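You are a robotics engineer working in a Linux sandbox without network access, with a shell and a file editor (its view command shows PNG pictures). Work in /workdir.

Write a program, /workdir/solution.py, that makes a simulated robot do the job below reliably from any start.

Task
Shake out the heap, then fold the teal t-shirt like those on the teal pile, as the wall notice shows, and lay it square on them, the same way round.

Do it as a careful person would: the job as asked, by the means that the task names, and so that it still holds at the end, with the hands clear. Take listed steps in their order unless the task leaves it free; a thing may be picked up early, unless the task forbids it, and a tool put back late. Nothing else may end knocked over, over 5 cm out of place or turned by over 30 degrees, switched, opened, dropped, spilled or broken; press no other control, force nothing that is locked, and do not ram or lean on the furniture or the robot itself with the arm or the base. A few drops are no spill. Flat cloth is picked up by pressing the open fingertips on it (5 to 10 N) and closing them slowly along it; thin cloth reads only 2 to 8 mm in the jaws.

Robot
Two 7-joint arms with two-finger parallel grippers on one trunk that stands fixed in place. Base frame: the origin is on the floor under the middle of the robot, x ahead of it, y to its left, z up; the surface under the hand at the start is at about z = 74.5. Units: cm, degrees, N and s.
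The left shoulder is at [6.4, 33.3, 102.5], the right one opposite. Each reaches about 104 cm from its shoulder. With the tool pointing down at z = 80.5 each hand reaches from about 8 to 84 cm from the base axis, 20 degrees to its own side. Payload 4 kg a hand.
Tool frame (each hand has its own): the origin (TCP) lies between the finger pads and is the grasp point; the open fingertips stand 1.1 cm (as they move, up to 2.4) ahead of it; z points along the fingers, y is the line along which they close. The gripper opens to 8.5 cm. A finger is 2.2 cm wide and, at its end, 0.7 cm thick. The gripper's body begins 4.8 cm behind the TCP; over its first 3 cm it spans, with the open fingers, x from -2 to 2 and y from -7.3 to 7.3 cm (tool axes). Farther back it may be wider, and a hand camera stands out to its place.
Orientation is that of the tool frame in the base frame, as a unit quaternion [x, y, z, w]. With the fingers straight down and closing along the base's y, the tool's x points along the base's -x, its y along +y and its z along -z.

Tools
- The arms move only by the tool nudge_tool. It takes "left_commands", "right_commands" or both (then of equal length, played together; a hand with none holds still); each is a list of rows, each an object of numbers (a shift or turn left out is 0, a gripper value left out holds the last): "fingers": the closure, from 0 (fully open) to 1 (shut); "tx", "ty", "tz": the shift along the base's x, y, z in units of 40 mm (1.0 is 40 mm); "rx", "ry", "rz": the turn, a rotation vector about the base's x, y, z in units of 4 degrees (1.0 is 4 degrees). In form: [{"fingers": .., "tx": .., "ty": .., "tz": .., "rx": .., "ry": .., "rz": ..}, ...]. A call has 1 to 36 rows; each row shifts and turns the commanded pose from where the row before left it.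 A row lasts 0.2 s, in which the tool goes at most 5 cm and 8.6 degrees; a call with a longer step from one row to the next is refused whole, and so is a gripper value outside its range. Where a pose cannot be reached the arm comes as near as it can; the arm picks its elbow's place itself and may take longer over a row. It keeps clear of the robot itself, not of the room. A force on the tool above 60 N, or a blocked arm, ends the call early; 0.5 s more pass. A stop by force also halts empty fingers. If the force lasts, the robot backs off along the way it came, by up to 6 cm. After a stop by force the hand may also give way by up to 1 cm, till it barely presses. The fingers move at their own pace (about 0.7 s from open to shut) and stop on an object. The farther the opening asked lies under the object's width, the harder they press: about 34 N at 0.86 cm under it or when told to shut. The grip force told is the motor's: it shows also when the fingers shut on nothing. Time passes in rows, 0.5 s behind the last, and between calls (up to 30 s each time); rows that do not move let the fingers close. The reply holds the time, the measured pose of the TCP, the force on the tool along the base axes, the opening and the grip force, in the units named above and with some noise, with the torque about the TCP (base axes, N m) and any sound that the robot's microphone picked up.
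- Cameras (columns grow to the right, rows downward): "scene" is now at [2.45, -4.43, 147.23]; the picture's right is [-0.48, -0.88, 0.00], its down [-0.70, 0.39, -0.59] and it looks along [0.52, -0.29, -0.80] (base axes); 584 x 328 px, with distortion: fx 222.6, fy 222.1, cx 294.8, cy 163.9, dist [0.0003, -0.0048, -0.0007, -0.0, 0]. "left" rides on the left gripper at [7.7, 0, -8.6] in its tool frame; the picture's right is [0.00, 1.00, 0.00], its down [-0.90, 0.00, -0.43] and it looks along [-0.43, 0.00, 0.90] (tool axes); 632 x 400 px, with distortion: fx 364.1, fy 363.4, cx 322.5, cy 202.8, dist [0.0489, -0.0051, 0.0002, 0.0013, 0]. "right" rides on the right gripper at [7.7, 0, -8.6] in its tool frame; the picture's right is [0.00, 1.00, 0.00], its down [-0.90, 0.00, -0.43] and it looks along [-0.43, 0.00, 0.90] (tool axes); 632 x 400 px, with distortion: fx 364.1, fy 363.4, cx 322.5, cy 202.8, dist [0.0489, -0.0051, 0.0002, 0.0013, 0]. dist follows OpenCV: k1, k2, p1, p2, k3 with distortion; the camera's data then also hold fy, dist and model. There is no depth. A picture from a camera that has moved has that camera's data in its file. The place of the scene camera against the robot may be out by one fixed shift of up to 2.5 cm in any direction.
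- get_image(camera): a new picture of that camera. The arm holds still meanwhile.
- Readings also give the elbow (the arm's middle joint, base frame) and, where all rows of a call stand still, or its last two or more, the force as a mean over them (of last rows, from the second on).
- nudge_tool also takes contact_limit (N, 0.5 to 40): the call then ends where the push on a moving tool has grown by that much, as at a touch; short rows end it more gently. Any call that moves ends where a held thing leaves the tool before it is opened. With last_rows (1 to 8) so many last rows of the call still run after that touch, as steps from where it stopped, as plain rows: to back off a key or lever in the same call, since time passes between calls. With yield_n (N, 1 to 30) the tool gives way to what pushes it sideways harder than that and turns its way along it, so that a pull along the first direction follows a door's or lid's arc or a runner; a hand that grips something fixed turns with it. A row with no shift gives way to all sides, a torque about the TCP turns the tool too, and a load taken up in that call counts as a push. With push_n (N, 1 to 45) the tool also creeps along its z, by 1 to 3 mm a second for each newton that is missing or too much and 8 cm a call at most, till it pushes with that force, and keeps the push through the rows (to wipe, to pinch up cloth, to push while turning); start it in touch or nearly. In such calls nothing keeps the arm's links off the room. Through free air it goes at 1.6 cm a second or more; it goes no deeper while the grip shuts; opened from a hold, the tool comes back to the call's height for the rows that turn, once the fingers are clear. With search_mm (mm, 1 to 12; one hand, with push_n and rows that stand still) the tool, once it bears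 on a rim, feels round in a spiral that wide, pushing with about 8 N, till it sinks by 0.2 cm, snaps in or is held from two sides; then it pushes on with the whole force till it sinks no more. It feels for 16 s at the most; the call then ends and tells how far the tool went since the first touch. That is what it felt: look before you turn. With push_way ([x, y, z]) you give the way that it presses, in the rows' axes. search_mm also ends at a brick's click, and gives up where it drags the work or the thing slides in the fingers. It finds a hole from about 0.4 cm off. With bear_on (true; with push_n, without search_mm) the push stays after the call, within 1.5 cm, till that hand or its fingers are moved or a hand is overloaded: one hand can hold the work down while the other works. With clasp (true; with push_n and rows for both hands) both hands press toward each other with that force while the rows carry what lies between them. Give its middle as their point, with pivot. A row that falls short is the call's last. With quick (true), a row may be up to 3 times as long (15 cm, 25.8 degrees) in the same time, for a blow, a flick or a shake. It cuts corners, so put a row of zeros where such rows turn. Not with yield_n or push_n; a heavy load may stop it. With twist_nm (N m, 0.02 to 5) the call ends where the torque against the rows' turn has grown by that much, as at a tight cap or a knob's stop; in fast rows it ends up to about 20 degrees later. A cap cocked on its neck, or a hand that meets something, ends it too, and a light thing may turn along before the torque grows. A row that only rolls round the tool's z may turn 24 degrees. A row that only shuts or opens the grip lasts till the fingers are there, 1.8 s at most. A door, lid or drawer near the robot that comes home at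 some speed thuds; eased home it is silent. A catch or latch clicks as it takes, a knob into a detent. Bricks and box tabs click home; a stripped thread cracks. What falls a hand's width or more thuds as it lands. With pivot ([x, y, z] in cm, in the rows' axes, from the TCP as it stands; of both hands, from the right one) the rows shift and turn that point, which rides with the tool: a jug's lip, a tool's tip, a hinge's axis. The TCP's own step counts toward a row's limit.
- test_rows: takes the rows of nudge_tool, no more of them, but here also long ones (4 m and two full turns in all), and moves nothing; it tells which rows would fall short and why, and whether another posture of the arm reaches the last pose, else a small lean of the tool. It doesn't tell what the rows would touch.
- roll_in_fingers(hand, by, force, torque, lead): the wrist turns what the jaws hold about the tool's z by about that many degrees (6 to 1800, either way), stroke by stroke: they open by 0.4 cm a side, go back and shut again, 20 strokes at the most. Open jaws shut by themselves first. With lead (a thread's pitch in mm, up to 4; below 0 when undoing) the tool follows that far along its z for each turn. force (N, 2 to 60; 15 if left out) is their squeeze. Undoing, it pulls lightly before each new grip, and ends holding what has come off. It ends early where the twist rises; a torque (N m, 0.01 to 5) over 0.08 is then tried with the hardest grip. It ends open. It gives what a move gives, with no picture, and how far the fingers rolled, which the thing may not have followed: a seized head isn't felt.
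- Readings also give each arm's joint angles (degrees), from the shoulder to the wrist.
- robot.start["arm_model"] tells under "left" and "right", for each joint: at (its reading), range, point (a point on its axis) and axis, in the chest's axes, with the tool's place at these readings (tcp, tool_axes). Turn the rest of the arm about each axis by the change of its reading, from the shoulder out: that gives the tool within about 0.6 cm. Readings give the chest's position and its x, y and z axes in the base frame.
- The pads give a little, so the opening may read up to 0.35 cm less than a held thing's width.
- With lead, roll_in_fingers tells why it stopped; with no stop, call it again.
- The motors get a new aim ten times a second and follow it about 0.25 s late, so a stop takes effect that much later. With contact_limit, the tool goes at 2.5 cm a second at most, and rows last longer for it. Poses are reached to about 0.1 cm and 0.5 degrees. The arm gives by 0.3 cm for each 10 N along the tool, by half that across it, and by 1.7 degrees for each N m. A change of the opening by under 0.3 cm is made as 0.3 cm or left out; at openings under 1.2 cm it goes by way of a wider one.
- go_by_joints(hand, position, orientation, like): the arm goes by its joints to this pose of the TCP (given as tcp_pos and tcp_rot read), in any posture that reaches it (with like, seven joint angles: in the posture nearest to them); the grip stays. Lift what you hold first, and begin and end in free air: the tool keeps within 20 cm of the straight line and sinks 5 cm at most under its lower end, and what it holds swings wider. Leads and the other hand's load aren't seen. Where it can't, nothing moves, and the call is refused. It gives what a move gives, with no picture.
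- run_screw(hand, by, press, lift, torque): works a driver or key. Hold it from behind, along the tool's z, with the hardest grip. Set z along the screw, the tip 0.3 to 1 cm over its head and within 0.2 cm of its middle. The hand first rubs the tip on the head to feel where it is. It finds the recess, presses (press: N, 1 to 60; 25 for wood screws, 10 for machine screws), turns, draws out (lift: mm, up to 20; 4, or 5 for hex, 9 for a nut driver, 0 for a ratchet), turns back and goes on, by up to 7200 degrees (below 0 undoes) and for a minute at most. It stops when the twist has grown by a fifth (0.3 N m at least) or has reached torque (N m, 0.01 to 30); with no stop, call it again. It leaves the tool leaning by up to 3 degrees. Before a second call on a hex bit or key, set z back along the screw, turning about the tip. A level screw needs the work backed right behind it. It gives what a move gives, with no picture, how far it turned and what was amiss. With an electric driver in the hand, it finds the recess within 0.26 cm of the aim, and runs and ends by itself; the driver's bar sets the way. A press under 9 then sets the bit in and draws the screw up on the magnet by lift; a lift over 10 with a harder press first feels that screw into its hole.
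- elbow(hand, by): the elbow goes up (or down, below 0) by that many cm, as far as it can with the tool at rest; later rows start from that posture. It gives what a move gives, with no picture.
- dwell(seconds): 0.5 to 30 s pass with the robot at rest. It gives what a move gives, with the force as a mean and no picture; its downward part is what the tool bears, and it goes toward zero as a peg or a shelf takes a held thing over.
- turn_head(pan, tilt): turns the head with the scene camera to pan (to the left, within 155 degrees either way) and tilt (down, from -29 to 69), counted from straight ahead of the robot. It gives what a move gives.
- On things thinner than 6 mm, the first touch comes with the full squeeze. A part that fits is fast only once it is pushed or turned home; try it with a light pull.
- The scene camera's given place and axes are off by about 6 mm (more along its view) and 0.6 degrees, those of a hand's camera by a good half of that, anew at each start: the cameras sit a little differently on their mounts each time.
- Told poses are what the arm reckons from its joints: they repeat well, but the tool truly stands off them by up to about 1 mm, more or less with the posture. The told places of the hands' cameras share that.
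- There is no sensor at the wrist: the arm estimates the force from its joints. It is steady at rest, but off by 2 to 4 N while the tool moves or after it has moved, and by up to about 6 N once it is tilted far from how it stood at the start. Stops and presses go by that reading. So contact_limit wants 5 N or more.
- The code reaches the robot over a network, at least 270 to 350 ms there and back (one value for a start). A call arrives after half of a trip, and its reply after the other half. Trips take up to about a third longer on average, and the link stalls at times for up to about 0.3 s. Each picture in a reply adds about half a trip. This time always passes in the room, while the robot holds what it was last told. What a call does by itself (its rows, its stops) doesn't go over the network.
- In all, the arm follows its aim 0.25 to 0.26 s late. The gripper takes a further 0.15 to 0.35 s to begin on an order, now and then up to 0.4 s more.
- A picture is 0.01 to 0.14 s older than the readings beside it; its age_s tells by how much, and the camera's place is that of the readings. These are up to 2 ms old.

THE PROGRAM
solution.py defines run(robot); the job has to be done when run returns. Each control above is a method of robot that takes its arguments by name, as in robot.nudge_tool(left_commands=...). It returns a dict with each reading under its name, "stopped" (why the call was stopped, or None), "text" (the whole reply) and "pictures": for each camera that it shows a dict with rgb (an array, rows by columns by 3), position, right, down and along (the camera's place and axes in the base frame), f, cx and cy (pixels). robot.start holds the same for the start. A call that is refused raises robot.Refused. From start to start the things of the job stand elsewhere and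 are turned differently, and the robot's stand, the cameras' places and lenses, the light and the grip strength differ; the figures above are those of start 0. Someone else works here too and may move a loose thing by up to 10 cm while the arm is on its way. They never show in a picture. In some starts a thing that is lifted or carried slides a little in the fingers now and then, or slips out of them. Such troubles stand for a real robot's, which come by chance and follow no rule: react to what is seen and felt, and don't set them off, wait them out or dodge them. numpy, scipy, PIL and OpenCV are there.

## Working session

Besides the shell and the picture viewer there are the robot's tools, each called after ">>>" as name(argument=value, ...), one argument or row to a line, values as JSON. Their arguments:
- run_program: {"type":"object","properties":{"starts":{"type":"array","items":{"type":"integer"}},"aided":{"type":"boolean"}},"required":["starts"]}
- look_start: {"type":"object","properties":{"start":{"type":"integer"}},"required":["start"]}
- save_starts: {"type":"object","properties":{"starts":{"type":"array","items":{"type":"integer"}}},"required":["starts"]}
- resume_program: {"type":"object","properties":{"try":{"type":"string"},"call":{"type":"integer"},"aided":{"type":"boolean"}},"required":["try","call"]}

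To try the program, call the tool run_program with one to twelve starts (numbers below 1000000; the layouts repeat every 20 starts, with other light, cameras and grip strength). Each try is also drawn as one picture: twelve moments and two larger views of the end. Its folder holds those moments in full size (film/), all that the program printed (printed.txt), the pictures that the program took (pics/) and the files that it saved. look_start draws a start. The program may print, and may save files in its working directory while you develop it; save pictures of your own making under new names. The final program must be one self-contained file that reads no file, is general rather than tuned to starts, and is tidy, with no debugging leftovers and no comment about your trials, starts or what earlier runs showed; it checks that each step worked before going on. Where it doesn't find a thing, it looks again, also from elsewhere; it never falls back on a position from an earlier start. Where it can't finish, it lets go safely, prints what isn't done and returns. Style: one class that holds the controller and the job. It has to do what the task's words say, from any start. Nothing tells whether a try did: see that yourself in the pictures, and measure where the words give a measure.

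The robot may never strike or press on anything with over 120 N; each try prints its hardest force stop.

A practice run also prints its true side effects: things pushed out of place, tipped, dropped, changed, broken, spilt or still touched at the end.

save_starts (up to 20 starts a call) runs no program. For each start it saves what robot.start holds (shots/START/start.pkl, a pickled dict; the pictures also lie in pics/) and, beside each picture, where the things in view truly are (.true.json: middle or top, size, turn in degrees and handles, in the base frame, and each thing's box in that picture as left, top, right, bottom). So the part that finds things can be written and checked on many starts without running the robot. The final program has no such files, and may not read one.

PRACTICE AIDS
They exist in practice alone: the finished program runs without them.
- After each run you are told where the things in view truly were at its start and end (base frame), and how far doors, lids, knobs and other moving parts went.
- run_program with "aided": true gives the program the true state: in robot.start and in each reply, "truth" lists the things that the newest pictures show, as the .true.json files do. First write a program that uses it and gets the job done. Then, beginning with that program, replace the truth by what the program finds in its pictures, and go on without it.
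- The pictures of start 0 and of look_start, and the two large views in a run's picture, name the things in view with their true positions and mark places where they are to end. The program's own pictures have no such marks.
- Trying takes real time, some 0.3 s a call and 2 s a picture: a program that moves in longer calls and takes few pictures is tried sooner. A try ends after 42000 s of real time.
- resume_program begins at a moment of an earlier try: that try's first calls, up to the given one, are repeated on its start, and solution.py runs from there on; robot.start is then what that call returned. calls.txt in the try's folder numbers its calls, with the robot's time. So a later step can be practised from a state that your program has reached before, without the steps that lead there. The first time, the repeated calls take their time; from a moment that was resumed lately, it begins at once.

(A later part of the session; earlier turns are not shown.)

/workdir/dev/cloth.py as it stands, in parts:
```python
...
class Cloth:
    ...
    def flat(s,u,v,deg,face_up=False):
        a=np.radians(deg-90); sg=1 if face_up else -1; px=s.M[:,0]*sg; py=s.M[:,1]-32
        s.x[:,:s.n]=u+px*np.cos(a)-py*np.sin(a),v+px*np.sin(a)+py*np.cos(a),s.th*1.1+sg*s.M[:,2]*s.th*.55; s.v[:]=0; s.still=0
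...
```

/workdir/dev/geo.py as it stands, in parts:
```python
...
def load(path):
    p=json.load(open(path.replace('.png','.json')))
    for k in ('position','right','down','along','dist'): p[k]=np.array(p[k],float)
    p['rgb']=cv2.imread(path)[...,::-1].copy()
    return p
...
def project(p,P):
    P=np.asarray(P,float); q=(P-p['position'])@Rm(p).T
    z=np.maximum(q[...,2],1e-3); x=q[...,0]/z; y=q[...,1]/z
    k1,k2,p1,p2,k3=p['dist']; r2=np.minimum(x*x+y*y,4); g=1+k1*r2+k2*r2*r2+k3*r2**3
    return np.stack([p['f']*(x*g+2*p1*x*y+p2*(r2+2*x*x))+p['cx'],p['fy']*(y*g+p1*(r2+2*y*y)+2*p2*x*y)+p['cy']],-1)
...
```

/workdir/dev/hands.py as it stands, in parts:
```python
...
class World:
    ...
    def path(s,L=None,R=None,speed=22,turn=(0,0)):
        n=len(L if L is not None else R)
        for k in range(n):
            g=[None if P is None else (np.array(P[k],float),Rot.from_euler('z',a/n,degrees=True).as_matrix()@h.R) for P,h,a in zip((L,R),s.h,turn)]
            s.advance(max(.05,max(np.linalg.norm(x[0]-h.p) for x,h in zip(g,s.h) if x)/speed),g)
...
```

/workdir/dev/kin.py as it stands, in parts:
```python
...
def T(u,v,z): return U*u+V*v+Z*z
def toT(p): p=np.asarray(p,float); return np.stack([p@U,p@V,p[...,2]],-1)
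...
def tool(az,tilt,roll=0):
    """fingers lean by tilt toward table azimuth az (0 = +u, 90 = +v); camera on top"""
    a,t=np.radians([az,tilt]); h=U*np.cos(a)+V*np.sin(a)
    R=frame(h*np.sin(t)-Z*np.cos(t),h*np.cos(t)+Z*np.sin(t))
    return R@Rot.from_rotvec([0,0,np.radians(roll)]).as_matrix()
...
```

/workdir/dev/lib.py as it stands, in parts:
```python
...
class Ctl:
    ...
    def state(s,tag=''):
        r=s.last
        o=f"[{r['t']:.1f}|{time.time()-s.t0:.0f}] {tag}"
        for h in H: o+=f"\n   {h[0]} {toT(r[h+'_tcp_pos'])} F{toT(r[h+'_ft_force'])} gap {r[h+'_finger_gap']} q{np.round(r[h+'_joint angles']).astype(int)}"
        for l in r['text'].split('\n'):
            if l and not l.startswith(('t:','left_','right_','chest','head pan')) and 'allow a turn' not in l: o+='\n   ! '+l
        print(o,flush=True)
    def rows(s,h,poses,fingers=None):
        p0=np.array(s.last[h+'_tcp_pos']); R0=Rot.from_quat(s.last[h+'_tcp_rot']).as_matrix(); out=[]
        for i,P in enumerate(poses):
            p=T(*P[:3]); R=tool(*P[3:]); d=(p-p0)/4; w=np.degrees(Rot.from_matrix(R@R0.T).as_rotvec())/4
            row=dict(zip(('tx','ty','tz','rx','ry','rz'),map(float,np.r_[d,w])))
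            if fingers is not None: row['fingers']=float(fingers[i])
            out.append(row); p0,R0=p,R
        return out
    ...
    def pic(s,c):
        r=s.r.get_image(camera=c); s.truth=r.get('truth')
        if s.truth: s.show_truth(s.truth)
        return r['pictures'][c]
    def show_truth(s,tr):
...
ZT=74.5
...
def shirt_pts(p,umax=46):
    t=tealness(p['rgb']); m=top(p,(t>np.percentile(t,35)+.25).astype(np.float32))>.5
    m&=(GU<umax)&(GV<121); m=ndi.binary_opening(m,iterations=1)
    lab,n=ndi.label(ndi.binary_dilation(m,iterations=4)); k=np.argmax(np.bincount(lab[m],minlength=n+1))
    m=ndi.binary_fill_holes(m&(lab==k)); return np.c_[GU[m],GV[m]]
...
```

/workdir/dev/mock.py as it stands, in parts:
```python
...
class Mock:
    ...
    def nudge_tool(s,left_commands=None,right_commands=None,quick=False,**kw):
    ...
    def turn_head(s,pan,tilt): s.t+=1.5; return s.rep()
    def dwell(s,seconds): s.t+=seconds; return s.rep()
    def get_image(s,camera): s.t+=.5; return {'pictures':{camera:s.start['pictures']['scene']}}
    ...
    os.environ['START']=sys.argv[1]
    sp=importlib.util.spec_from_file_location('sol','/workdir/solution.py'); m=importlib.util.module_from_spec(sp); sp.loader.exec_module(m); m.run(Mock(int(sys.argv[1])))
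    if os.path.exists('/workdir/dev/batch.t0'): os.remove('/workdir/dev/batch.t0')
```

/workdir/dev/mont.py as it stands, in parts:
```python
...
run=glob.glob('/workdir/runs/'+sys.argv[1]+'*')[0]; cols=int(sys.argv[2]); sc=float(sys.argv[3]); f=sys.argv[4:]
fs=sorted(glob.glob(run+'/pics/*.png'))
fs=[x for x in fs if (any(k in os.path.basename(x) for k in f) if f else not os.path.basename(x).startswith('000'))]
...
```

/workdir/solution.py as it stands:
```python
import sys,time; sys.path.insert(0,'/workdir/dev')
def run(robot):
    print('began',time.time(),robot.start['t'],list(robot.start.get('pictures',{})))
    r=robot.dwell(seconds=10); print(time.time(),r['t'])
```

```bash
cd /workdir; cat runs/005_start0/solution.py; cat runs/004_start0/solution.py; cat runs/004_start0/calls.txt
```

```text
import sys; sys.path.insert(0,'/workdir/dev')
from lib import *
def pinch(c,h,pt,close,variant):
    P=pose(h,pt[0],pt[1],ZT+12); P[4]=lean(h,[pt[0],pt[1],ZT+2]); P[5]=roll_for(P[3],P[4],close)
    c.move(**{h:P},grip=0.1,step=4.8,turn=8,tag='hover')
    c.pic(h)
    t=np.radians(P[4]); R=tool(*P[3:])
    low=lambda adv,gap: adv*np.cos(t)+1.1*abs(R[2,0])+(gap/2+.7)*abs(R[2,1])
    if variant==0:
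        c.move(**{h:[[pt[0],pt[1],ZT+5],[pt[0],pt[1],ZT+low(1.5,7.6)+.2]]},step=3,tag='down')
        n=6; f=np.linspace(.2,1,n); P0=c.P[h]
        tr=[P0+np.array([0,0,low(min(2.4,1.5+1.6*x),8.5*(1-x))-low(1.5,7.6)-.3,0,0,0]) for x in f]
        c.play({h:tr+[tr[-1]+np.array([0,0,.02*k,0,0,0]) for k in (1,2,3)]},{h:list(f)+[1]*3},tag='close')
    else:
        c.move(**{h:[[pt[0],pt[1],ZT+5],[pt[0],pt[1],ZT+low(1.5,7.6)+.6]]},step=3,tag='down')
        c.last=c.r.nudge_tool(**{h+'_commands':[{'fingers':f} for f in (.1,.1,.1,.3,.5,.7,.9,1,1)]},push_n=7,push_way=[0,0,-1]); c.state('push close'); c.P[h][:3]=toT(c.last[h+'_tcp_pos'])
def shake(c,h,variant):
    P=c.P[h]; tr=[]
    for k in range(3):
        for d in ((-9,-9,0,0) if variant==0 else (1,1,-1,-1)):
            tr.append(P+(np.array([0,0,d,0,0,0]) if variant==0 else np.array([3.6*d,4.8*d,0,0,0,0])))
    c.play({h:tr+[P]},quick=True,tag='shake')
def main(robot):
    guard(45,8); n=start_no()
    c=Ctl(robot); h='right'
    c.head(-42,38)
    c.move(left=pose('left',-40,22,105),right=pose('right',45,70,110),step=4.8,turn=8)
    P=shirt_pts(c.pic('scene'))
    d=[(1,-.3),(-1,-.6),(0,-1),(1,-1)][n%4]
    for k in range(3):
        pt=tip(P,d); print('tip',pt,'area',len(P)/9)
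        pinch(c,h,pt,np.degrees(np.arctan2(d[1],d[0]))+90,n%2)
        c.move(right=[pose(h,pt[0],pt[1],95),pose(h,-35,72,125,40),pose(h,-40,72,168,90)],step=4.8,turn=8,tag='lift')
        shake(c,h,(n//2)%2)
        c.pic('scene')
        c.move(right=[pose(h,-15,72,135,45),pose(h,15,72,103,10),pose(h,42,72,80,0)],step=4.8,turn=8,tag='lay')
        c.pic('scene')
        c.grip(h,0); c.move(right=pose(h,45,70,105),step=4.8,tag='up')
        P=shirt_pts(c.pic('scene')); d=(-1,0)
def run(robot):
    try: main(robot)
    except Late: print('late')
import sys; sys.path.insert(0,'/workdir/dev')
from lib import *
def run(robot):
    c=Ctl(robot); print(c.P)
    c.head(-45,42)
    c.move(left=[-35,25,110,None,0,0],right=[20,75,110,None,0,0])
    c.move(right=[4,92,103,100,100,0]); c.pic('right')
    c.move(right=[[20,75,115,None,25,0],[67,72,115,90,25,0]]); c.pic('right'); c.pic('scene')
    c.move(right=[67,66,98,90,25,0]); c.pic('right')
    c.move(right=[[42,72,95,0,60,0],[42,72,81,0,75,0]]); c.pic('right')
    c.move(right=[[35,72,100,60,25,0],[-11,72,110,90,25,0]]); c.pic('right')
    c.move(right=[-11,73,95,None,0,0])
    c.move(right=[-11,73,82],step=2)
    c.grip('right',1,4); c.wait(0.5)
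    c.move(right=[-11,73,110]); c.pic('scene')
    c.move(right=[-11,70,160,None,80,0]); c.head(-35,25); c.pic('scene')
    c.wait(2); c.pic('scene')
1 1.5 s turn_head
2 6.7 s nudge_tool
3 11.1 s nudge_tool
4 11.5 s get_image
5 18.6 s nudge_tool
6 19.1 s get_image
7 19.7 s get_image
8 22.6 s nudge_tool
9 23.0 s get_image
10 28.1 s nudge_tool
11 28.6 s get_image
12 35.5 s nudge_tool
13 35.8 s get_image
14 38.3 s nudge_tool
15 40.6 s nudge_tool
16 45.4 s nudge_tool
17 46.8 s dwell
18 49.2 s nudge_tool
19 49.6 s get_image
20 53.3 s nudge_tool
21 55.0 s turn_head
22 55.3 s get_image
23 58.4 s dwell
24 58.7 s get_image
```

View /workdir/runs/004_start0/film.png

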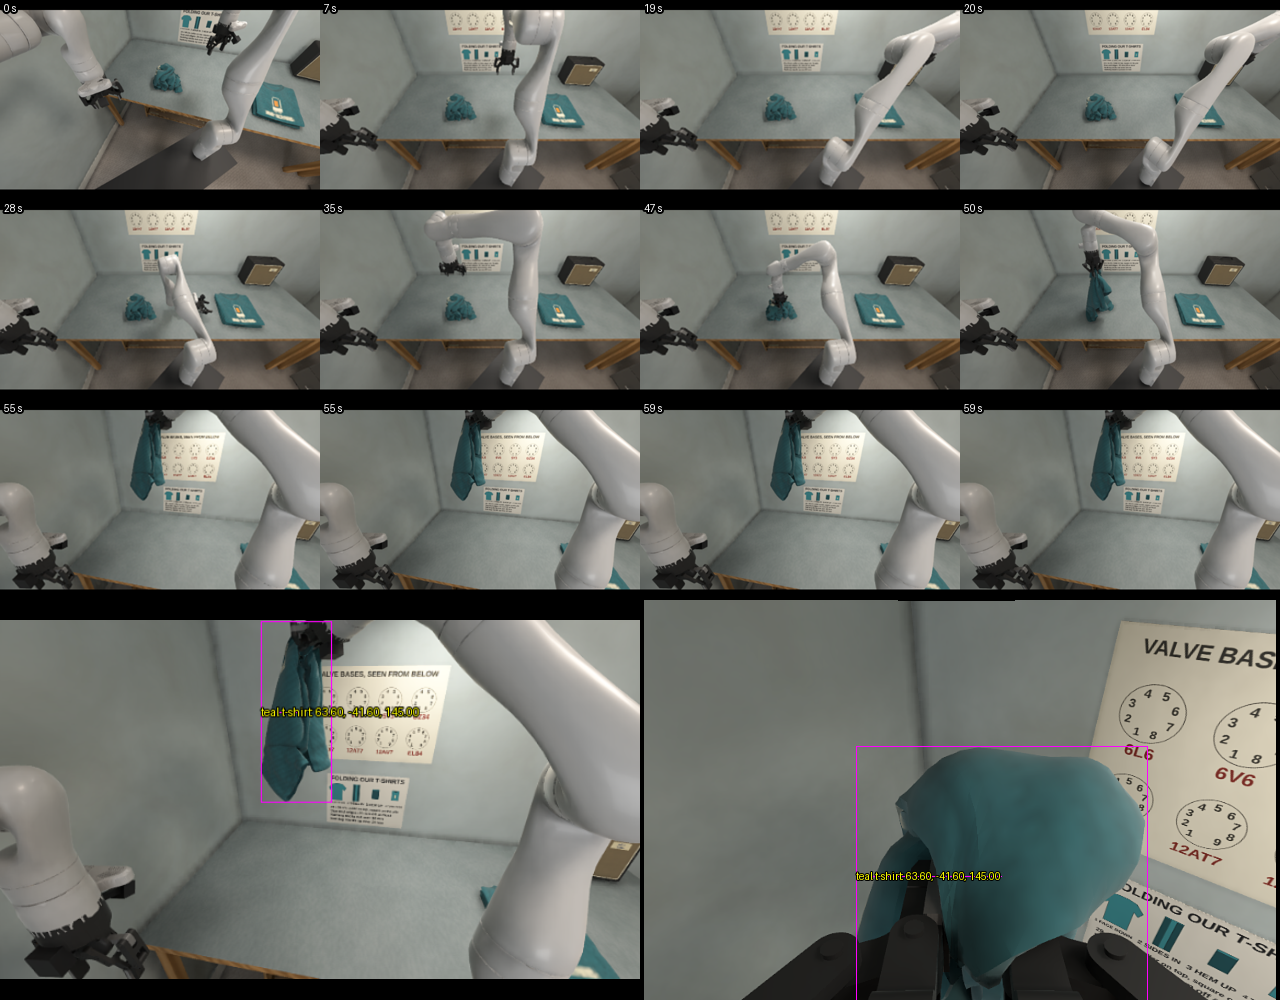

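View /workdir/runs/005_start0/film.png

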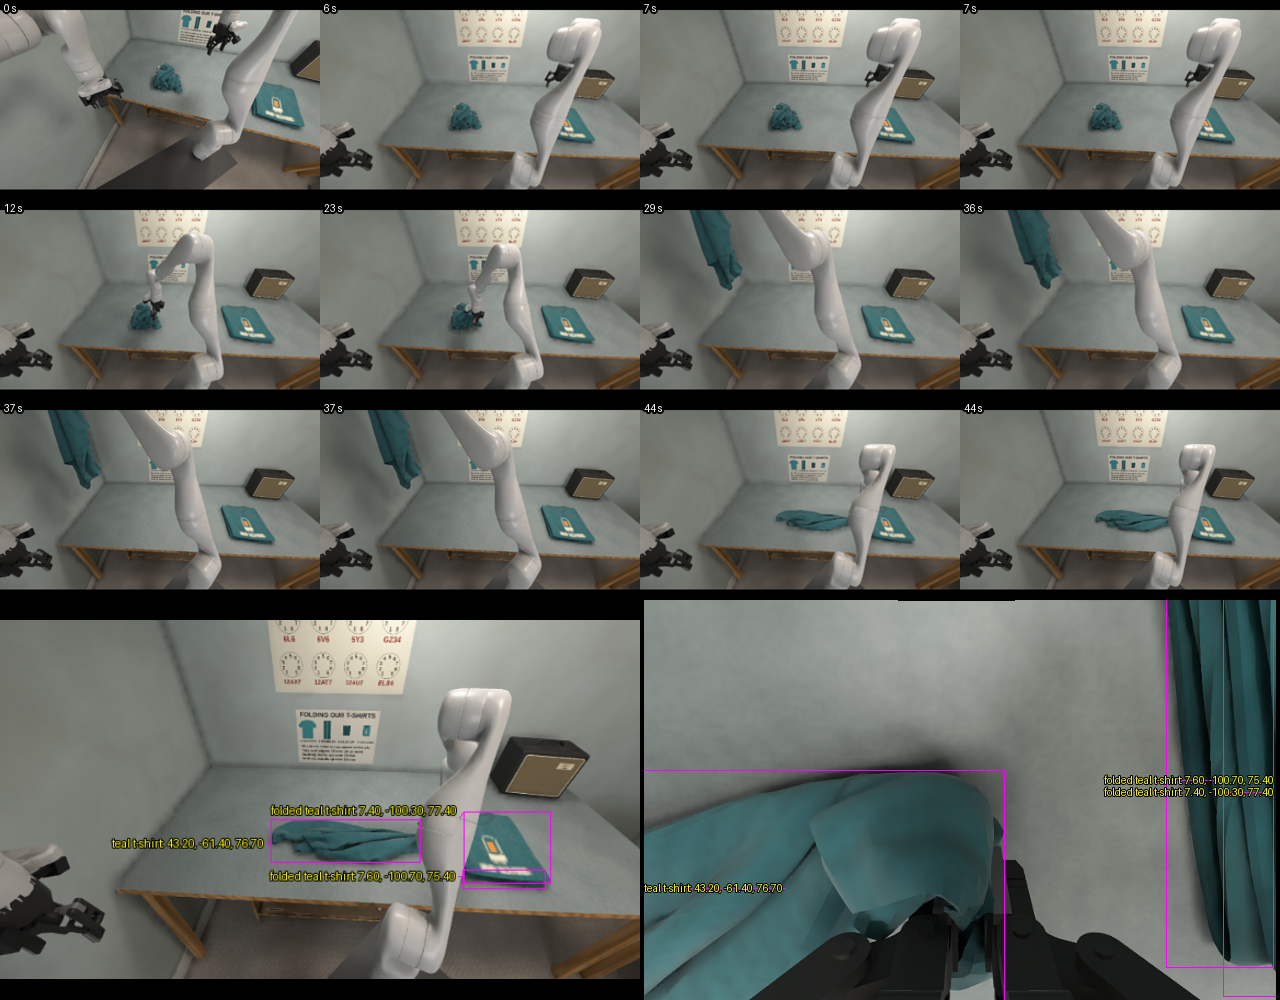

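```bash
cd /workdir/dev; for f in t4 t5 t6 t7 t8; do echo "== $f"; cat $f.py; done; cat two.sh
```

```text
== t4
from hands import *; from render import *; import time,sys,pickle
Lb,mc,mt=map(float,sys.argv[2:5]); ims=[]
H=dict(hem=(22.5,0),pit=(22.5,46),cuff=(29.5,41),tip=(35.5,51),sh=(22,64),neck=(8.5,68))
w=World(Lb=Lb,mu_c=mc,mu_t=mt,H=H); c=w.c; c.flat(-5,80,90); w.advance(.3); t=time.time()
def snap(el=90): ims.append(view(c,box=(-45,35,42,122),s=4,el=el))
def arc(a,b,h,n=8,z1=3): 
    s=np.linspace(0,1,n+1)[1:]; return [(*(np.array(a)+(np.array(b)-a)*(1-np.cos(np.pi*x))/2),2.3+(z1-2.3)*x+h*np.sin(np.pi*x)) for x in s]
for sg in (1,-1):
    a=np.array([-5+sg*21,49.8]); b=np.array([-5+sg*32.5,99])
    w.pinch([(*a,0),(*b,0)]); w.path(L=arc(a,[-5+sg*9.8,a[1]],3.5),R=arc(b,[-5-sg*0.2,b[1]],9)); w.release(); snap()
a=np.array([-5-12,50]); b=np.array([-5+12,50]); w.pinch([(*a,90),(*b,90)]); w.path(L=arc(a,a+[0,57],16,12,4),R=arc(b,b+[0,57],16,12,4)); w.release(); snap(); snap(20)
print(np.ptp(c.X,axis=0),c.ncross,time.time()-t); pickle.dump((dict(Lb=Lb,mu_c=mc,mu_t=mt,H=H),c.X.copy()),open(sys.argv[1]+'.pkl','wb'))
sheet(ims,4,sys.argv[1]+'.png')
== t5
from hands import *; from render import *; import time,sys,pickle
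kw,X0=pickle.load(open(sys.argv[1]+'.pkl','rb')); ims=[]; w=World(**kw); c=w.c; c.set_pile(62,78,0)
X0=X0.astype(float); X0[:,:2]-=(X0[:,:2].min(0)+X0[:,:2].max(0))/2; W,L=np.ptp(X0[:,:2],axis=0)/2
def put(u,v,deg,up):
    for h in w.h: h.drop(); h.aim=h.gap=5
    X=X0.copy()
    if up: X[:,0]*=-1; X[:,2]=X[:,2].max()+.15-X[:,2]
    R=Rot.from_euler('z',deg,degrees=True); c.x[:,:c.n]=(R.apply(X)+[u,v,0]).T; c.v[:]=0; c.still=0; c.stamp+=5; w.advance(.6)
    return lambda x,y:R.apply([x,y,0])[:2]+[u,v]
def snap(el=90): ims.append(view(c,box=(5,90,45,115),s=3,el=el))
def ln(a,b,n): return [tuple(x) for x in np.linspace(a,b,n+1)[1:]]
for T in sys.argv[2]:
    if T=='1':
        f=put(25,78,0,1); p=f(W-2,0); w.pinch([None,(*p,0)]); w.path(R=[(p[0]+3,78,10),(p[0]+14,78,10)]); snap(); w.path(R=[(62+W-1,78,8)])
    if T=='2':
        f=put(24,100,20,1); p=f(W-2,-L+2); w.pinch([None,(*p,-40)]); w.path(R=[(p[0]+4,p[1]-2,9),(58,78,9)]); snap(); w.path(R=[(68,70,9),(62+W-1,78-L+1,8)])
    if T=='3':
        f=put(20,80,0,0); p=f(-W+2,-L+2); w.pinch([None,(*p,52)]); w.path(R=[(p[0]+4,p[1]+5,18),(p[0]+12,p[1]+16,34),(p[0]+22,p[1]+28,50)]); w.path(R=[(44,102,53)],turn=(0,75)); w.advance(.7); snap(20)
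        w.path(R=[(50,94,44),(60,81,27),(62+W-1,78-L+1,8)])
    if T=='4':
        f=put(20,80,0,1); p=f(0,-L+2); w.pinch([None,(*p,90)]); w.path(R=[(20,p[1]+4,20),(20,p[1]+14,44),(62,102,44)]); w.advance(.7); snap(20); w.path(R=[(62,93,38),(62,78,24),(62,78-L+1,8)])
    if T=='5':
        f=put(62-14.3-W-3,78,0,0); p=f(-W+2,0); w.pinch([None,(*p,0)]); s=np.linspace(0,np.pi,11)[1:]; cx=p[0]+2*W-4
        P=[(cx-(2*W-4)*np.cos(a)+a*2.6,78,2.3+a*1.8+(2*W-5)*np.sin(a)) for a in s]; w.path(R=P[:6]); snap(40); w.path(R=P[6:])
    if T=='6':
        f=put(22,78,-52,1); p=f(W-2,L-3); w.pinch([None,(*p,0)]); w.path(R=[(p[0]+4,p[1]-1,9),(62,72,9)]); snap(); w.path(R=[(72,73,9),(76,80,9),(62+W-1,78+L-2,8)],turn=(0,52))
    w.release(); snap()
sheet(ims,len(ims),sys.argv[1]+sys.argv[2]+'.png')
== t6
from hands import *; from render import *; import time,sys,pickle
Lb,mc,mt=map(float,sys.argv[2:5]); ims=[]
H=dict(hem=(22.5,0),pit=(22.5,46),cuff=(29.5,41),tip=(35.5,51),sh=(22,64),neck=(8.5,68))
w=World(Lb=Lb,mu_c=mc,mu_t=mt,H=H); c=w.c; c.set_pile(110,80,0); c.flat(-5,80,90); w.advance(.3); t=time.time()
def snap(el=90): 
    m=c.X.mean(0); ims.append(view(c,box=(m[0]-28,m[0]+28,m[1]-36,m[1]+36),s=3.4,el=el))
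def arc(a,b,h,n=8,z1=3): 
    s=np.linspace(0,1,n+1)[1:]; return [(*(np.array(a)+(np.array(b)-a)*(1-np.cos(np.pi*x))/2),2.3+(z1-2.3)*x+h*np.sin(np.pi*x)) for x in s]
for sg in (1,-1):
    a=np.array([-5+sg*21.5,49.8]); b=np.array([-5+sg*33,98.5])
    w.pinch([(*a,0),(*b,0)],3.5); w.path(L=arc(a,[-5+sg*9.8,a[1]],3.5),R=arc(b,[-5+sg*-1.2,b[1]],9)); w.release()
snap()
a=np.array([-5-12.5,49.3]); b=np.array([-5+12.5,49.3]); w.pinch([(*a,90),(*b,90)],3.5); w.path(L=arc(a,a+[0,57],16,12,3.5),R=arc(b,b+[0,57],16,12,3.5)); w.release(); snap()
print(np.ptp(c.X,axis=0),c.ncross,time.time()-t); pickle.dump((dict(Lb=Lb,mu_c=mc,mu_t=mt,H=H),c.X.copy()),open(sys.argv[1]+'.pkl','wb'))
X0=c.X.copy(); X0[:,1]-=25; lo,hi=X0.min(0),X0.max(0)
for mode,sp in (('book',22),('book',45),('end',22),('end',45)):
    c.x[:,:c.n]=X0.T; c.v[:]=0; c.stamp+=5; c.still=0; w.advance(.2)
    if mode=='book': a=np.array([lo[0]+1.5,lo[1]+2.5]); b=np.array([lo[0]+1.5,hi[1]-7]); d=np.array([1,0]); Ln=hi[0]-lo[0]-3; cl=0
    else: a=np.array([lo[0]+2.5,lo[1]+1.5]); b=np.array([hi[0]-2.5,lo[1]+1.5]); d=np.array([0,1]); Ln=hi[1]-lo[1]-3; cl=90
    w.pinch([(*a,cl),(*b,cl)],4.5)
    s=np.linspace(0,1,13)[1:]; P=lambda a:[(*(a+d*(Ln*(1-np.cos(np.pi*x))+6*x*x)*(1 if mode=='book' else .93)),2.3+1.5*x+(Ln-2)*np.sin(np.pi*x)) for x in s]
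    w.path(L=P(a),R=P(b),speed=sp); w.release(); snap(); print(mode,np.ptp(c.X,axis=0))
sheet(ims,6,sys.argv[1]+'.png')
== t7
from hands import *; from render import *; import time,sys,pickle
Lb,mc,mt=map(float,sys.argv[2:5]); ims=[]
H=dict(hem=(22.5,0),pit=(22.5,46),cuff=(29.5,41),tip=(35.5,51),sh=(22,64),neck=(8.5,68))
w=World(Lb=Lb,mu_c=mc,mu_t=mt,H=H); c=w.c; c.set_pile(110,80,0)
def snap(el=90): ims.append(view(c,box=(-50,40,32,122),s=2.8,el=el))
for m0,m1,dep in (((-21,1.5),(21,1.5),67),((-21,62.5),(21,62.5),63),((-21,1.5),(-22,62),56),((-21,1.5),(-33,50),66),((33,50),(-22,62),62),((-21,1.5),(33,50),47)):
    D=hang(w,m0,m1)-1.5
    if D>65: D=58; dep=53
    P=lambda u,z,k=1:([(u,78-D*k/2,z)],[(u,78+D*k/2,z)])
    w.path(*P(-35,dep+8,.6),speed=40); w.advance(.6); w.path(*P(-40,dep+6),speed=30); w.advance(.5)
    for u,z in ((-32,dep-2),(-10,dep-18),(10,dep-36),(24,10),(32,3)): w.path(*P(u,z))
    w.release(); snap()
sheet(ims,6,sys.argv[1]+'.png')
== t8
from hands import *; from render import *; import time,sys,pickle
Lb,mc,mt=map(float,sys.argv[2:5]); ims=[]
H=dict(hem=(22.5,0),pit=(22.5,46),cuff=(29.5,41),tip=(35.5,51),sh=(22,64),neck=(8.5,68))
w=World(Lb=Lb,mu_c=mc,mu_t=mt,H=H); c=w.c; c.set_pile(65,78,0); VC=78
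def snap(el=90,u=0): ims.append(view(c,box=(-55+u,35+u,38,122),s=3.6,el=el))
def arc(a,b,h,n=8,z1=3,z0=2.3): 
    s=np.linspace(0,1,n+1)[1:]; return [(*(np.array(a)+(np.array(b)-a)*(1-np.cos(np.pi*x))/2),z0+(z1-z0)*x+h*np.sin(np.pi*x)) for x in s]
D=hang(w,(-21,1.5),(21,1.5))-1
P=lambda u,z,k=1:([(u,VC-D*k/2,z)],[(u,VC+D*k/2,z)])
w.path(*P(15,72,.7),speed=40); w.advance(.6); w.path(*P(25,70),speed=30); w.advance(.3)
for u,z in ((18,66),(-5,48),(-25,28),(-38,10),(-45,3)): w.path(*P(u,z))
w.path(L=arc((-45,VC-D/2),(-44,VC-7.5),3,z0=3),R=arc((-45,VC+D/2),(-44,VC+7.5),3,z0=3)); w.release(); snap()
for sg in (-1,1):
    X=c.X; k=np.argmax(sg*X[:,1]-.3*np.abs(X[:,0]-8)); b=X[k,:2]-[0,sg*1.5]; b[1]=max(b[1],47); d=abs(b[1]-VC)-14.3
    w.pinch([None,(*b,90)],4); w.path(R=arc(b,[b[0],VC+sg*(14.3-d+2.5)],d*.45)); w.release()
snap()
def ext(): X=c.X; return np.percentile(X[:,0],.5),np.percentile(X[:,0],99.7)
u0,u1=ext(); m=c.X[c.X[:,0]<u0+4,1]; a=np.array([u0+1.3,m.min()+2]); b=np.array([u0+1.3,m.max()-2]); d=np.array([u1-u0-8,0])
w.pinch([(*a,0),(*b,0)],4); w.path(L=arc(a,a+d,18,12,3.5),R=arc(b,b+d,18,12,3.5)); w.release(); snap()
pickle.dump((dict(Lb=Lb,mu_c=mc,mu_t=mt,H=H),c.X.copy()),open(sys.argv[1]+'.pkl','wb'))
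u0,u1=ext(); m=c.X[c.X[:,0]>u1-8,1]; a=np.array([u1-5,m.min()+1.5]); b=np.array([u1-5,m.max()-1.5]); Ln=u1-u0-5
w.pinch([(*a,90),(*b,90)],4.5); s=np.linspace(0,1,13)[1:]
Pp=lambda a:[(a[0]-Ln*(1-np.cos(np.pi*x))*.9-4*x*x,a[1],2.3+1.5*x+(Ln+0)*np.sin(np.pi*x)) for x in s]
w.path(L=Pp(a),R=Pp(b)); w.release(); snap(); print(np.ptp(c.X,axis=0),c.ncross)
pickle.dump((dict(Lb=Lb,mu_c=mc,mu_t=mt,H=H),c.X.copy()),open(sys.argv[1]+'f.pkl','wb'))
sheet(ims,4,sys.argv[1]+'.png')
#!/bin/bash
cd /workdir/dev; (python3 $1 ${2:-a} & python3 $1 ${3:-b}; wait); python3 -c "
import cv2,numpy as np;cv2.imwrite('o.png',np.vstack([cv2.imread('${2:-a}.png'),cv2.imread('${3:-b}.png')]))"
```

```bash
cd /workdir; ls runs/004_start0/pics; python3 - <<'EOF'
import cv2
import glob
fs=sorted(glob.glob('/workdir/runs/004_start0/pics/*right.png'))
print(fs)
import numpy as np
ims=[cv2.imread(f) for f in fs[1:6]]
ims.append(ims[0]*0)
cv2.imwrite('/workdir/dev/o.png',np.vstack([np.hstack(ims[i:i+2]) for i in range(0,6,2)]))
EOF
```

```text
000_left.json
000_left.png
000_right.json
000_right.png
000_scene.json
000_scene.png
005_right.json
005_right.png
008_right.json
008_right.png
009_scene.json
009_scene.png
011_right.json
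011_right.png
014_right.json
014_right.png
017_right.json
017_right.png
025_scene.json
025_scene.png
029_scene.json
029_scene.png
031_scene.json
031_scene.png
['/workdir/runs/004_start0/pics/000_right.png', '/workdir/runs/004_start0/pics/005_right.png', '/workdir/runs/004_start0/pics/008_right.png', '/workdir/runs/004_start0/pics/011_right.png', '/workdir/runs/004_start0/pics/014_right.png', '/workdir/runs/004_start0/pics/017_right.png']
```

View /workdir/dev/o.png

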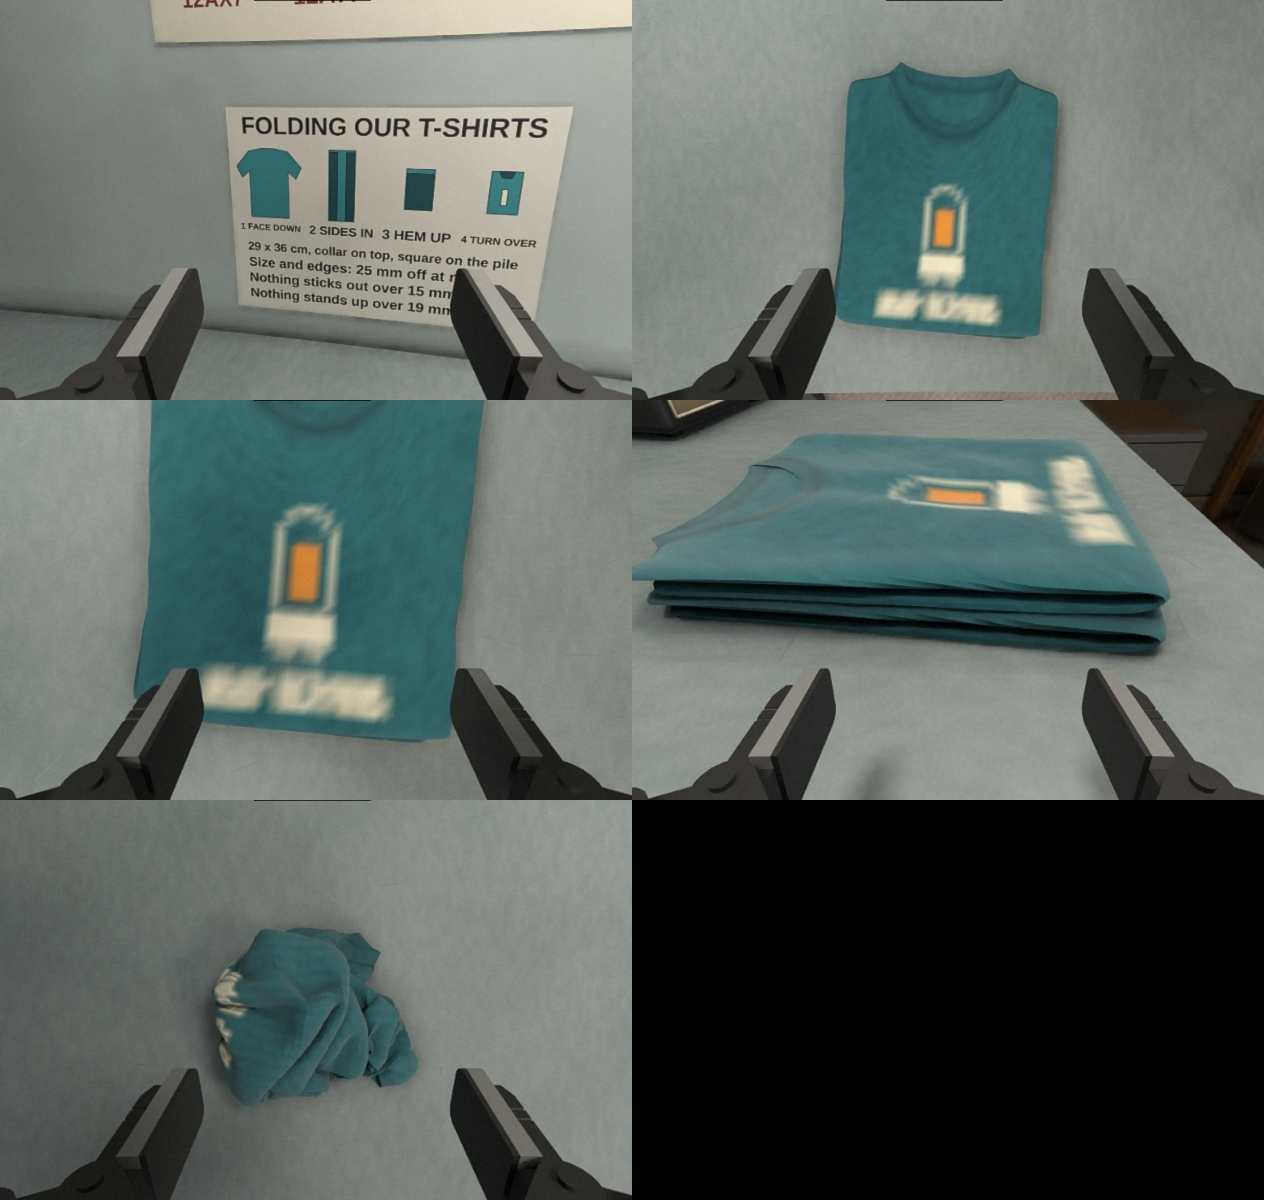

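```bash
cd /workdir/dev; cat > ix.py <<'EOF'
"""interactive harness; pose = [u,v,z,daz,tilt,roll] (daz: lean azimuth less the radial one)"""
import sys,time,os
sys.path.insert(0,'/workdir/dev')
from kin import *
from geo import *
from scipy import ndimage as ndi
np.set_printoptions(precision=1,suppress=True,linewidth=170)
L,R='left','right'; ZT=74.5
SH={L:np.array([-28.1,-19,102.5]),R:np.array([19.6,27.8,102.5])}
def radial(h,p): return np.degrees(np.arctan2(p[1]-SH[h][1],p[0]-SH[h][0]))
def rot(h,P): return tool(radial(h,P)+P[3],P[4],P[5])
def strain(h,p,az,tilt):
    a,t=np.radians(az),np.radians(tilt); z=np.stack(np.broadcast_arrays(np.sin(t)*np.cos(a),np.sin(t)*np.sin(a),-np.cos(t)),-1)
    w=np.asarray(p[:3])-30.95*z-SH[h]; r=np.hypot(w[...,0],w[...,1]); d=np.hypot(r,w[...,2])
    j4=np.arccos(np.clip((d*d-42.08**2-31.44**2)/(2*42.08*31.44),-1,1)); j2=np.arctan2(r,w[...,2])-np.arctan2(31.44*np.sin(j4),42.08+31.44*np.cos(j4))
    f=j2+j4; fore=np.stack([np.sin(f)*w[...,0]/r,np.sin(f)*w[...,1]/r,np.cos(f)],-1)
    j6=np.degrees(np.arccos(np.clip((fore*z).sum(-1),-1,1))); under=(np.cos(f)*(z[...,0]*w[...,0]+z[...,1]*w[...,1])/r-np.sin(f)*z[...,2])
    j6=np.where(under<0,-j6,j6)
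    return 20*np.maximum(0,d-71)+6*np.maximum(0,np.degrees(j4)-138)+3*np.maximum(0,14-j6)+3*np.maximum(0,j6-105)+3*np.maximum(0,12-r)
TS=np.arange(-20,140,.5)
def lean(h,P):
    return TS[np.argmin(np.abs(TS-P[4])+strain(h,P,radial(h,P)+P[3],TS))]
def low(Rm,gap): return (2.4-1.3*(gap/8.5)**2.6)*-Rm[2,2]+1.1*abs(Rm[2,0])+(gap/2+.7)*abs(Rm[2,1])
def stance(h,p,close,gap,w=1.0,zs=0):
    """pose whose level fingertips touch the table at p, closing as nearly as can be along azimuth close"""
    p=np.array([p[0],p[1],ZT+zs+2.3]); rad=radial(h,p)
    if strain(h,p,rad,0.)<3: P=np.r_[p,0,0,-((close-rad)%180-90)]
    else:
        D,Tt=np.meshgrid(np.arange(-60,61,2.),np.arange(0,72,1.)); err=np.abs((close-rad-D)%180-90)
        k=np.argmin(w*err+.7*Tt+strain(h,p+np.array([0,0,0.]),rad+D,Tt)); P=np.r_[p,D.flat[k],Tt.flat[k],0]
    Rm=rot(h,P); P[:2]-=toT(Rm[:,2])[:2]*1.6; P[2]=ZT+zs+low(Rm,gap); return P
class Ix:
    def __init__(s,robot):
        s.r=robot; s.last=robot.start; s.t0=time.time(); s.out=open('log.txt','w'); s.P={}; s.n=0
        for h in (L,R): s.sync(h)
    def log(s,*a): print(*a,file=s.out,flush=True)
    def sync(s,h):
        p=toT(s.last[h+'_tcp_pos']); M=Rot.from_quat(s.last[h+'_tcp_rot']).as_matrix(); z=toT(M[:,2]); tilt=np.degrees(np.arccos(np.clip(-z[2],-1,1))); daz=(np.degrees(np.arctan2(z[1],z[0]))-radial(h,p)+180)%360-180
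        if tilt<2: daz=tilt=0
        if abs(daz)>110: daz=daz%360-180; tilt=-tilt
        M=tool(radial(h,p)+daz,tilt).T@M; s.P[h]=np.r_[p,daz,tilt,np.degrees(np.arctan2(M[1,0],M[0,0]))]
    def state(s,tag=''):
        r=s.last; o=f"[{r['t']:.1f}|{time.time()-s.t0:.0f}] {tag}"
        for h in (L,R): o+=f" {h[0].upper()}{toT(r[h+'_tcp_pos'])} F{toT(r[h+'_ft_force']).round().astype(int)} g{r[h+'_finger_gap']:.2f}"
        for l in r['text'].split('\n'):
            if l and not l.startswith(('t:','left_','right_','chest','head pan')) and 'allow a turn' not in l: o+='\n   ! '+l[:200]
        s.log(o)
    def trace(s,W,step=4.8,turn=8.):
        """W: hand -> waypoints; returns hand -> list of (pose, fingers)"""
        fine={}
        for h,w in W.items():
            o=[s.P[h]]
            for P in w: o.append(np.r_[P,o[-1][len(P):]])
            o=np.array(o); fine[h]=np.vstack([o[:1]]+[np.linspace(a,b,25)[1:] for a,b in zip(o,o[1:])])
            for P in fine[h][1:]: P[4]=lean(h,P)
            s.P[h]=np.r_[fine[h][-1]]
        cost=0
        for h,Fh in fine.items():
            Q=Rot.from_matrix([rot(h,P) for P in Fh]); cost=np.maximum(cost,np.maximum(np.linalg.norm(np.diff(Fh[:,:3],axis=0),axis=1)/step,np.degrees((Q[1:]*Q[:-1].inv()).magnitude())/turn))
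        c=np.r_[0,np.cumsum(cost+1e-9)]; t=np.linspace(0,c[-1],int(np.ceil(c[-1]))+1)[1:]
        return {h:[np.array([np.interp(x,c,Fh[:,k]) for k in range(6)]) for x in t] for h,Fh in fine.items()}
    def begin(s): s.q={L:[],R:[]}; return s
    def add(s,tr,gap={}):
        n=len(next(iter(tr.values())))
        for h in (L,R):
            g=gap.get(h); s.q[h]+=[(tr[h][i] if h in tr else None,g if np.ndim(g)==0 else g[i]) for i in range(n)]
        return s
    def go(s,left=None,right=None,step=4.8,turn=8.,gap={}):
        W={h:(w if np.ndim(w[0]) else [w]) for h,w in ((L,left),(R,right)) if w is not None}
        return s.add(s.trace(W,step,turn),gap)
    def fingers(s,gap): return s.add({h:[None] for h in gap},gap)
    def hold(s,n=1): return s.add({L:[None]*n})
    def close(s,gap,n=3):
        tr={}
        for h,g in gap.items():
            Rm=rot(h,s.P[h]); tr[h]=[s.P[h]+[0,0,low(Rm,g*(1-k/(n+1)))-low(Rm,g)+.012*k,0,0,0] for k in range(1,n+1)]; s.P[h]=tr[h][-1]
        return s.add(tr,{h:[g*(1-k/(n+1)) for k in range(1,n+1)] for h,g in gap.items()}).fingers({h:0 for h in gap})
    def play(s,tag='',**kw):
        n=len(s.q[L]); k=-(-n//36); ok=True
        for part in np.array_split(np.arange(n),k):
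            a={}
            for h in (L,R):
                q=[s.q[h][i] for i in part]
                if all(P is None and g is None for P,g in q): continue
                p0=np.array(s.last[h+'_tcp_pos']); R0=Rot.from_quat(s.last[h+'_tcp_rot']).as_matrix(); rows=[]
                for P,g in q:
                    row={'tx':0.}
                    if P is not None:
                        p,Rm=T(*P[:3]),rot(h,P); d=(p-p0); w=np.degrees(Rot.from_matrix(Rm@R0.T).as_rotvec()); m=3 if kw.get('quick') else 1
                        d*=min(1,4.98*m/(np.linalg.norm(d)+1e-9)); w*=min(1,8.55*m/(np.linalg.norm(w)+1e-9))
                        row=dict(zip(('tx','ty','tz','rx','ry','rz'),map(float,np.r_[d,w]/4))); p0=p0+d; R0=Rot.from_rotvec(np.radians(w)).as_matrix()@R0
                    if g is not None: row['fingers']=float(1-g/8.5)
                    rows.append(row)
                a[h+'_commands']=rows
            s.last=s.r.nudge_tool(**a,**kw); s.state(f'{tag}({len(part)})')
            if s.last['stopped'] or 'out of reach' in s.last['text']:
                ok=False; [s.sync(h) for h in (L,R)]; break
        s.begin(); return ok
    def head(s,pan,tilt): s.last=s.r.turn_head(pan=pan,tilt=tilt)
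    def wait(s,t): s.last=s.r.dwell(seconds=t); s.state('wait')
    def pic(s,c):
        r=s.r.get_image(camera=c); tr=r.get('truth')
        for t in (tr['things'] if isinstance(tr,dict) else tr or []):
            if 'own_corners' in t and 'folded' not in t['name']: s.truth=toT(t['own_corners']); s.log('   truth',s.truth.round(1).tolist(),'neck',toT(t['neck']),'open',t['lies_open'],'top',t['top_z'])
        return r['pictures'][c]
    def gap(s,h): return s.last[h+'_finger_gap']
    def look(s,u=-10,v=78,z=135,gap=8.5):
        s.go(right=[u,v,z,90-radial(R,[u,v]),25,0],gap={R:gap}); return s
from lib import shirt_pts,tip,tealness,top
def up(P,dz): return np.r_[P[:2],P[2]+dz,P[3:]]
EOF
cat > dry.py <<'EOF'
"""kinematic dry run of solution.py from the end of a try: dry.py RUN"""
import sys,os,re,importlib.util
sys.path.insert(0,'/workdir/dev')
from mock import *
from ix import *
import json
class M(Mock):
    def rep(s):
        r=Mock.rep(s); print('   q',s.q[L].round().astype(int),s.q[R].round().astype(int)); return r
m=M(0)
st=json.load(open(sys.argv[1]))
for h in (L,R): m.q[h]=np.array(st[h+'_joint angles'],float); m.gap[h]=st[h+'_finger_gap']
pics=m.start['pictures']; m.start=m.rep(); m.start['pictures']=pics
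os.makedirs('/tmp/dry',exist_ok=True); os.chdir('/tmp/dry'); os.environ['DRY']='1'
Ix.log=lambda s,*a:print(*a)
sp=importlib.util.spec_from_file_location('sol','/workdir/solution.py'); x=importlib.util.module_from_spec(sp); sp.loader.exec_module(x); x.run(m)
EOF
cat >> ix.py <<'EOF'
import json
def main(robot,f):
    c=Ix(robot).begin(); c.state('start')
    try: f(c)
    finally: json.dump({k:np.asarray(v).tolist() for k,v in c.last.items() if 'joint' in k or 'gap' in k},open('end.json','w'))
DRY=bool(os.environ.get('DRY'))
EOF
cat > tv.py <<'EOF'
"""tv.py RUN [filters]: log, raw pictures and top views -> o.png"""
import sys,glob,os
sys.path.insert(0,'/workdir/dev')
from kin import *; from geo import *
run=glob.glob('/workdir/runs/'+sys.argv[1]+'*')[0]
if os.path.exists(run+'/log.txt') and 'q' not in os.environ: print(open(run+'/log.txt').read())
if os.path.exists(run+'/calls.txt'): print(open(run+'/calls.txt').read().strip().split('\n')[-1])
fs=sorted(glob.glob(run+'/pics/*.png')); print([os.path.basename(f)[:-4] for f in fs]); ims=[]
box=eval(os.environ.get('box','-65,61,42,122')); s=632/(box[1]-box[0]); z=float(os.environ.get('z',74.8))
for a in sys.argv[2:] or [os.path.basename(f)[:3] for f in fs]:
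    t=a.startswith('t'); f=[f for f in fs if os.path.basename(f).startswith(a.lstrip('t').zfill(3))][0]; p=load(f); b=np.zeros((400,632,3),np.uint8)
    if t:
        vv,uu=np.meshgrid(box[3]-np.arange(400)/s,box[0]+np.arange(632)/s,indexing='ij'); uv=project(p,uu[...,None]*U+vv[...,None]*V+z*Z).astype(np.float32)
        b=cv2.remap(p['rgb'][...,::-1],uv[...,0],uv[...,1],cv2.INTER_CUBIC)
        for u in range(-70,130,10):
            x=int(round((u-box[0])*s)); cv2.putText(b,str(u),(x-8,396),0,.33,(0,255,255),1)
            for v in range(30,130,10): cv2.circle(b,(x,int(round((box[3]-v)*s))),1,(0,255,255),-1)
        for v in range(30,130,10): cv2.putText(b,str(v),(2,int((box[3]-v)*s)+3),0,.33,(0,255,255),1)
    else: b[:p['rgb'].shape[0],:p['rgb'].shape[1]]=p['rgb'][...,::-1]
    b=np.clip(b*1.25,0,255).astype(np.uint8); cv2.putText(b,a+os.path.basename(f)[3:-4],(30,14),0,.5,(0,255,255),1); ims.append(b)
if ims:
    c=min(2,len(ims)); ims+=[ims[0]*0]*(-len(ims)%c); cv2.imwrite('/workdir/dev/o.png',np.vstack([np.hstack(ims[i:i+c]) for i in range(0,len(ims),c)]))
EOF
tail -5 ../runs/005_start0/printed.txt
python3 - <<'EOF'
import sys; sys.path.insert(0,'/workdir/dev')
from ix import *
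for h,p,c in ((L,(-30,72),0),(L,(-30,72),90),(L,(-30,53),90),(L,(-44,57),90),(L,(-44,57),0),(L,(15,65),0),(R,(-44,100),0),(R,(-44,100),90),(R,(5,111),90),(R,(5,111),0),(R,(5,46),90),(R,(-44,91),0)):
    P=stance(h,p,c,4); y=toT(rot(h,P)[:,1]); print(h,p,c,P,'close',np.degrees(np.arctan2(y[1],y[0]))%180//1,strain(h,P,radial(h,P)+P[3],P[4]).round(1))
EOF
```

```text
   truth [[-47.7, 70.6, 105.3], [-42.1, 74.9, 127.8], [-42.9, 72.3, 166.1], [-42.4, 68.5, 113.5]] neck [-36.6  75.2 147.6] open 0.07 top 171.7 c [-43.6  73.8 140. ] {}
[43.8|2811] lay
   l [-40.1  22.  105.1] F[-0.4 -0.6  0.9] gap 8.52 q[ 57  19  42  87 -13  79  14]
   r [41.8 72.1 80. ] F[ 0.5 -1.5  0.3] gap 0.79 q[-66  42  11  94 -10  44   9]
late
left (-30, 72) 0 [-30.   71.   76.9  -2.   41.    0. ] close 179.0 0.0
left (-30, 72) 90 [-29.4  70.9  76.7  28.   51.    0. ] close 28.0 0.0
left (-30, 53) 90 [-29.9  52.9  76.8  60.    5.    0. ] close 61.0 0.0
left (-44, 57) 90 [-43.4  56.7  77.   56.   26.    0. ] close 67.0 0.0
left (-44, 57) 0 [-44.   56.6  76.9 -12.   13.    0. ] close 179.0 0.0
left (15, 65) 0 [14.9 63.6 76.6 22.  60.   0. ] close 174.0 0.0
right (-44, 100) 0 [-43.4  98.7  76.5 -16.   64.    0. ] close 25.0 103.4
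right (-44, 100) 90 [-42.8  99.2  76.5  16.   64.    0. ] close 57.0 103.4
right (5, 111) 90 [  5.8 110.4  76.9  42.   40.    0. ] close 51.0 0.0
right (5, 111) 0 [  5.  110.3  77.  -10.   27.    0. ] close 0.0 0.0
right (5, 46) 90 [ 6.5 46.  76.3 52.  71.   0. ] close 87.0 0.0
right (-44, 91) 0 [-43.7  89.8  76.8 -32.   50.    0. ] close 13.0 0.0
```

```bash
cd /workdir; cat > solution.py <<'EOF'
import sys; sys.path.insert(0,'/workdir/dev')
from ix import *
def job(c):
    P=shirt_pts(c.pic('scene')); p=tip(P,(-1,0),3); c.log('tail',p)
    S=stance(L,p,90,6.5,w=.3); c.log(S)
    c.go(left=[up(S,16),up(S,9)],gap={L:6.5},step=8,turn=13).play('hover',quick=True); c.pic(L)
def run(robot): main(robot,job)
EOF
```

```text
(no output)
```

>>> resume_program(
  try="005_start0",
  call=11,
  aided=true,
)

```text
start 0: the program ran to its end; ended at 48 s after 3 calls; force stops 0; side effects: shop tee is still touched; picture: runs/009_start0/film.png
truly, at the start (base frame, cm): teal t-shirt middle [60.8, -42.1, 78.9], its own corners (two of the hem, then the upper outer ends) [[53.6, -36.0, 74.9], [62.9, -41.5, 74.7], [46.3, -45.3, 75.7], [60.2, -33.0, 74.6]], the middle of its top edge [66.3, -52.1, 75.0], 12% lying open
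truly, at the end (base frame, cm): teal t-shirt middle [43.2, -61.4, 76.7], its own corners (two of the hem, then the upper outer ends) [[64.8, -37.1, 76.2], [51.5, -54.6, 75.9], [22.5, -77.9, 77.7], [55.1, -41.6, 74.6]], the middle of its top edge [31.6, -62.0, 75.5], 26% lying open; folded teal t-shirt middle [7.6, -100.7, 75.4], turned -142.0 degrees; folded teal t-shirt middle [7.4, -100.3, 77.4], turned -139.0 degrees
```

```bash
cd /workdir/dev; python3 tv.py 009
```

```text
[43.8|0] start L[-40.   22.  105.1] F[ 0 -1  1] g8.52 R[41.9 72.1 80. ] F[ 0 -1  0] g0.79
   truth [[-19.6, 72.1, 76.2], [2.2, 75.0, 75.9], [39.2, 70.9, 77.6], [-9.5, 68.4, 74.6]] neck [21.5 66.2 75.5] open 0.27 top 82.8
tail [-20.7  78.2]
[-21.   76.8  76.3 -10.   64.    0. ]
[47.7|109] hover(9) L[-20.8  76.   81.6] F[-1  1  0] g6.53 R[41.8 72.2 80. ] F[ 1 -1  0] g0.79
   ! stops so far: 1
   ! stopped in row 9 (left hand): the arm was blocked; the commanded pose is now the measured one
   truth [[-19.6, 72.1, 76.2], [2.2, 75.0, 75.9], [39.2, 70.9, 77.7], [-9.5, 68.4, 74.6]] neck [21.5 66.2 75.5] open 0.26 top 82.8

14 48.1 s get_image
['019_scene', '021_left']
```

```bash
cd /workdir/dev; cat ../runs/009_start0/end.json; q=1 python3 tv.py 009 19 t19 21 t21
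```

```text
{"left_finger_gap": 6.53, "left_joint angles": [43.2, 78.2, -6.8, 37.6, -50.1, 11.8, 62.4], "right_finger_gap": 0.79, "right_joint angles": [-65.5, 42.3, 10.7, 94.2, -10.1, 44.4, 8.8], "left joints allow a turn about the tool's z of": [190.0, -250.0]}14 48.1 s get_image
['019_scene', '021_left']
```

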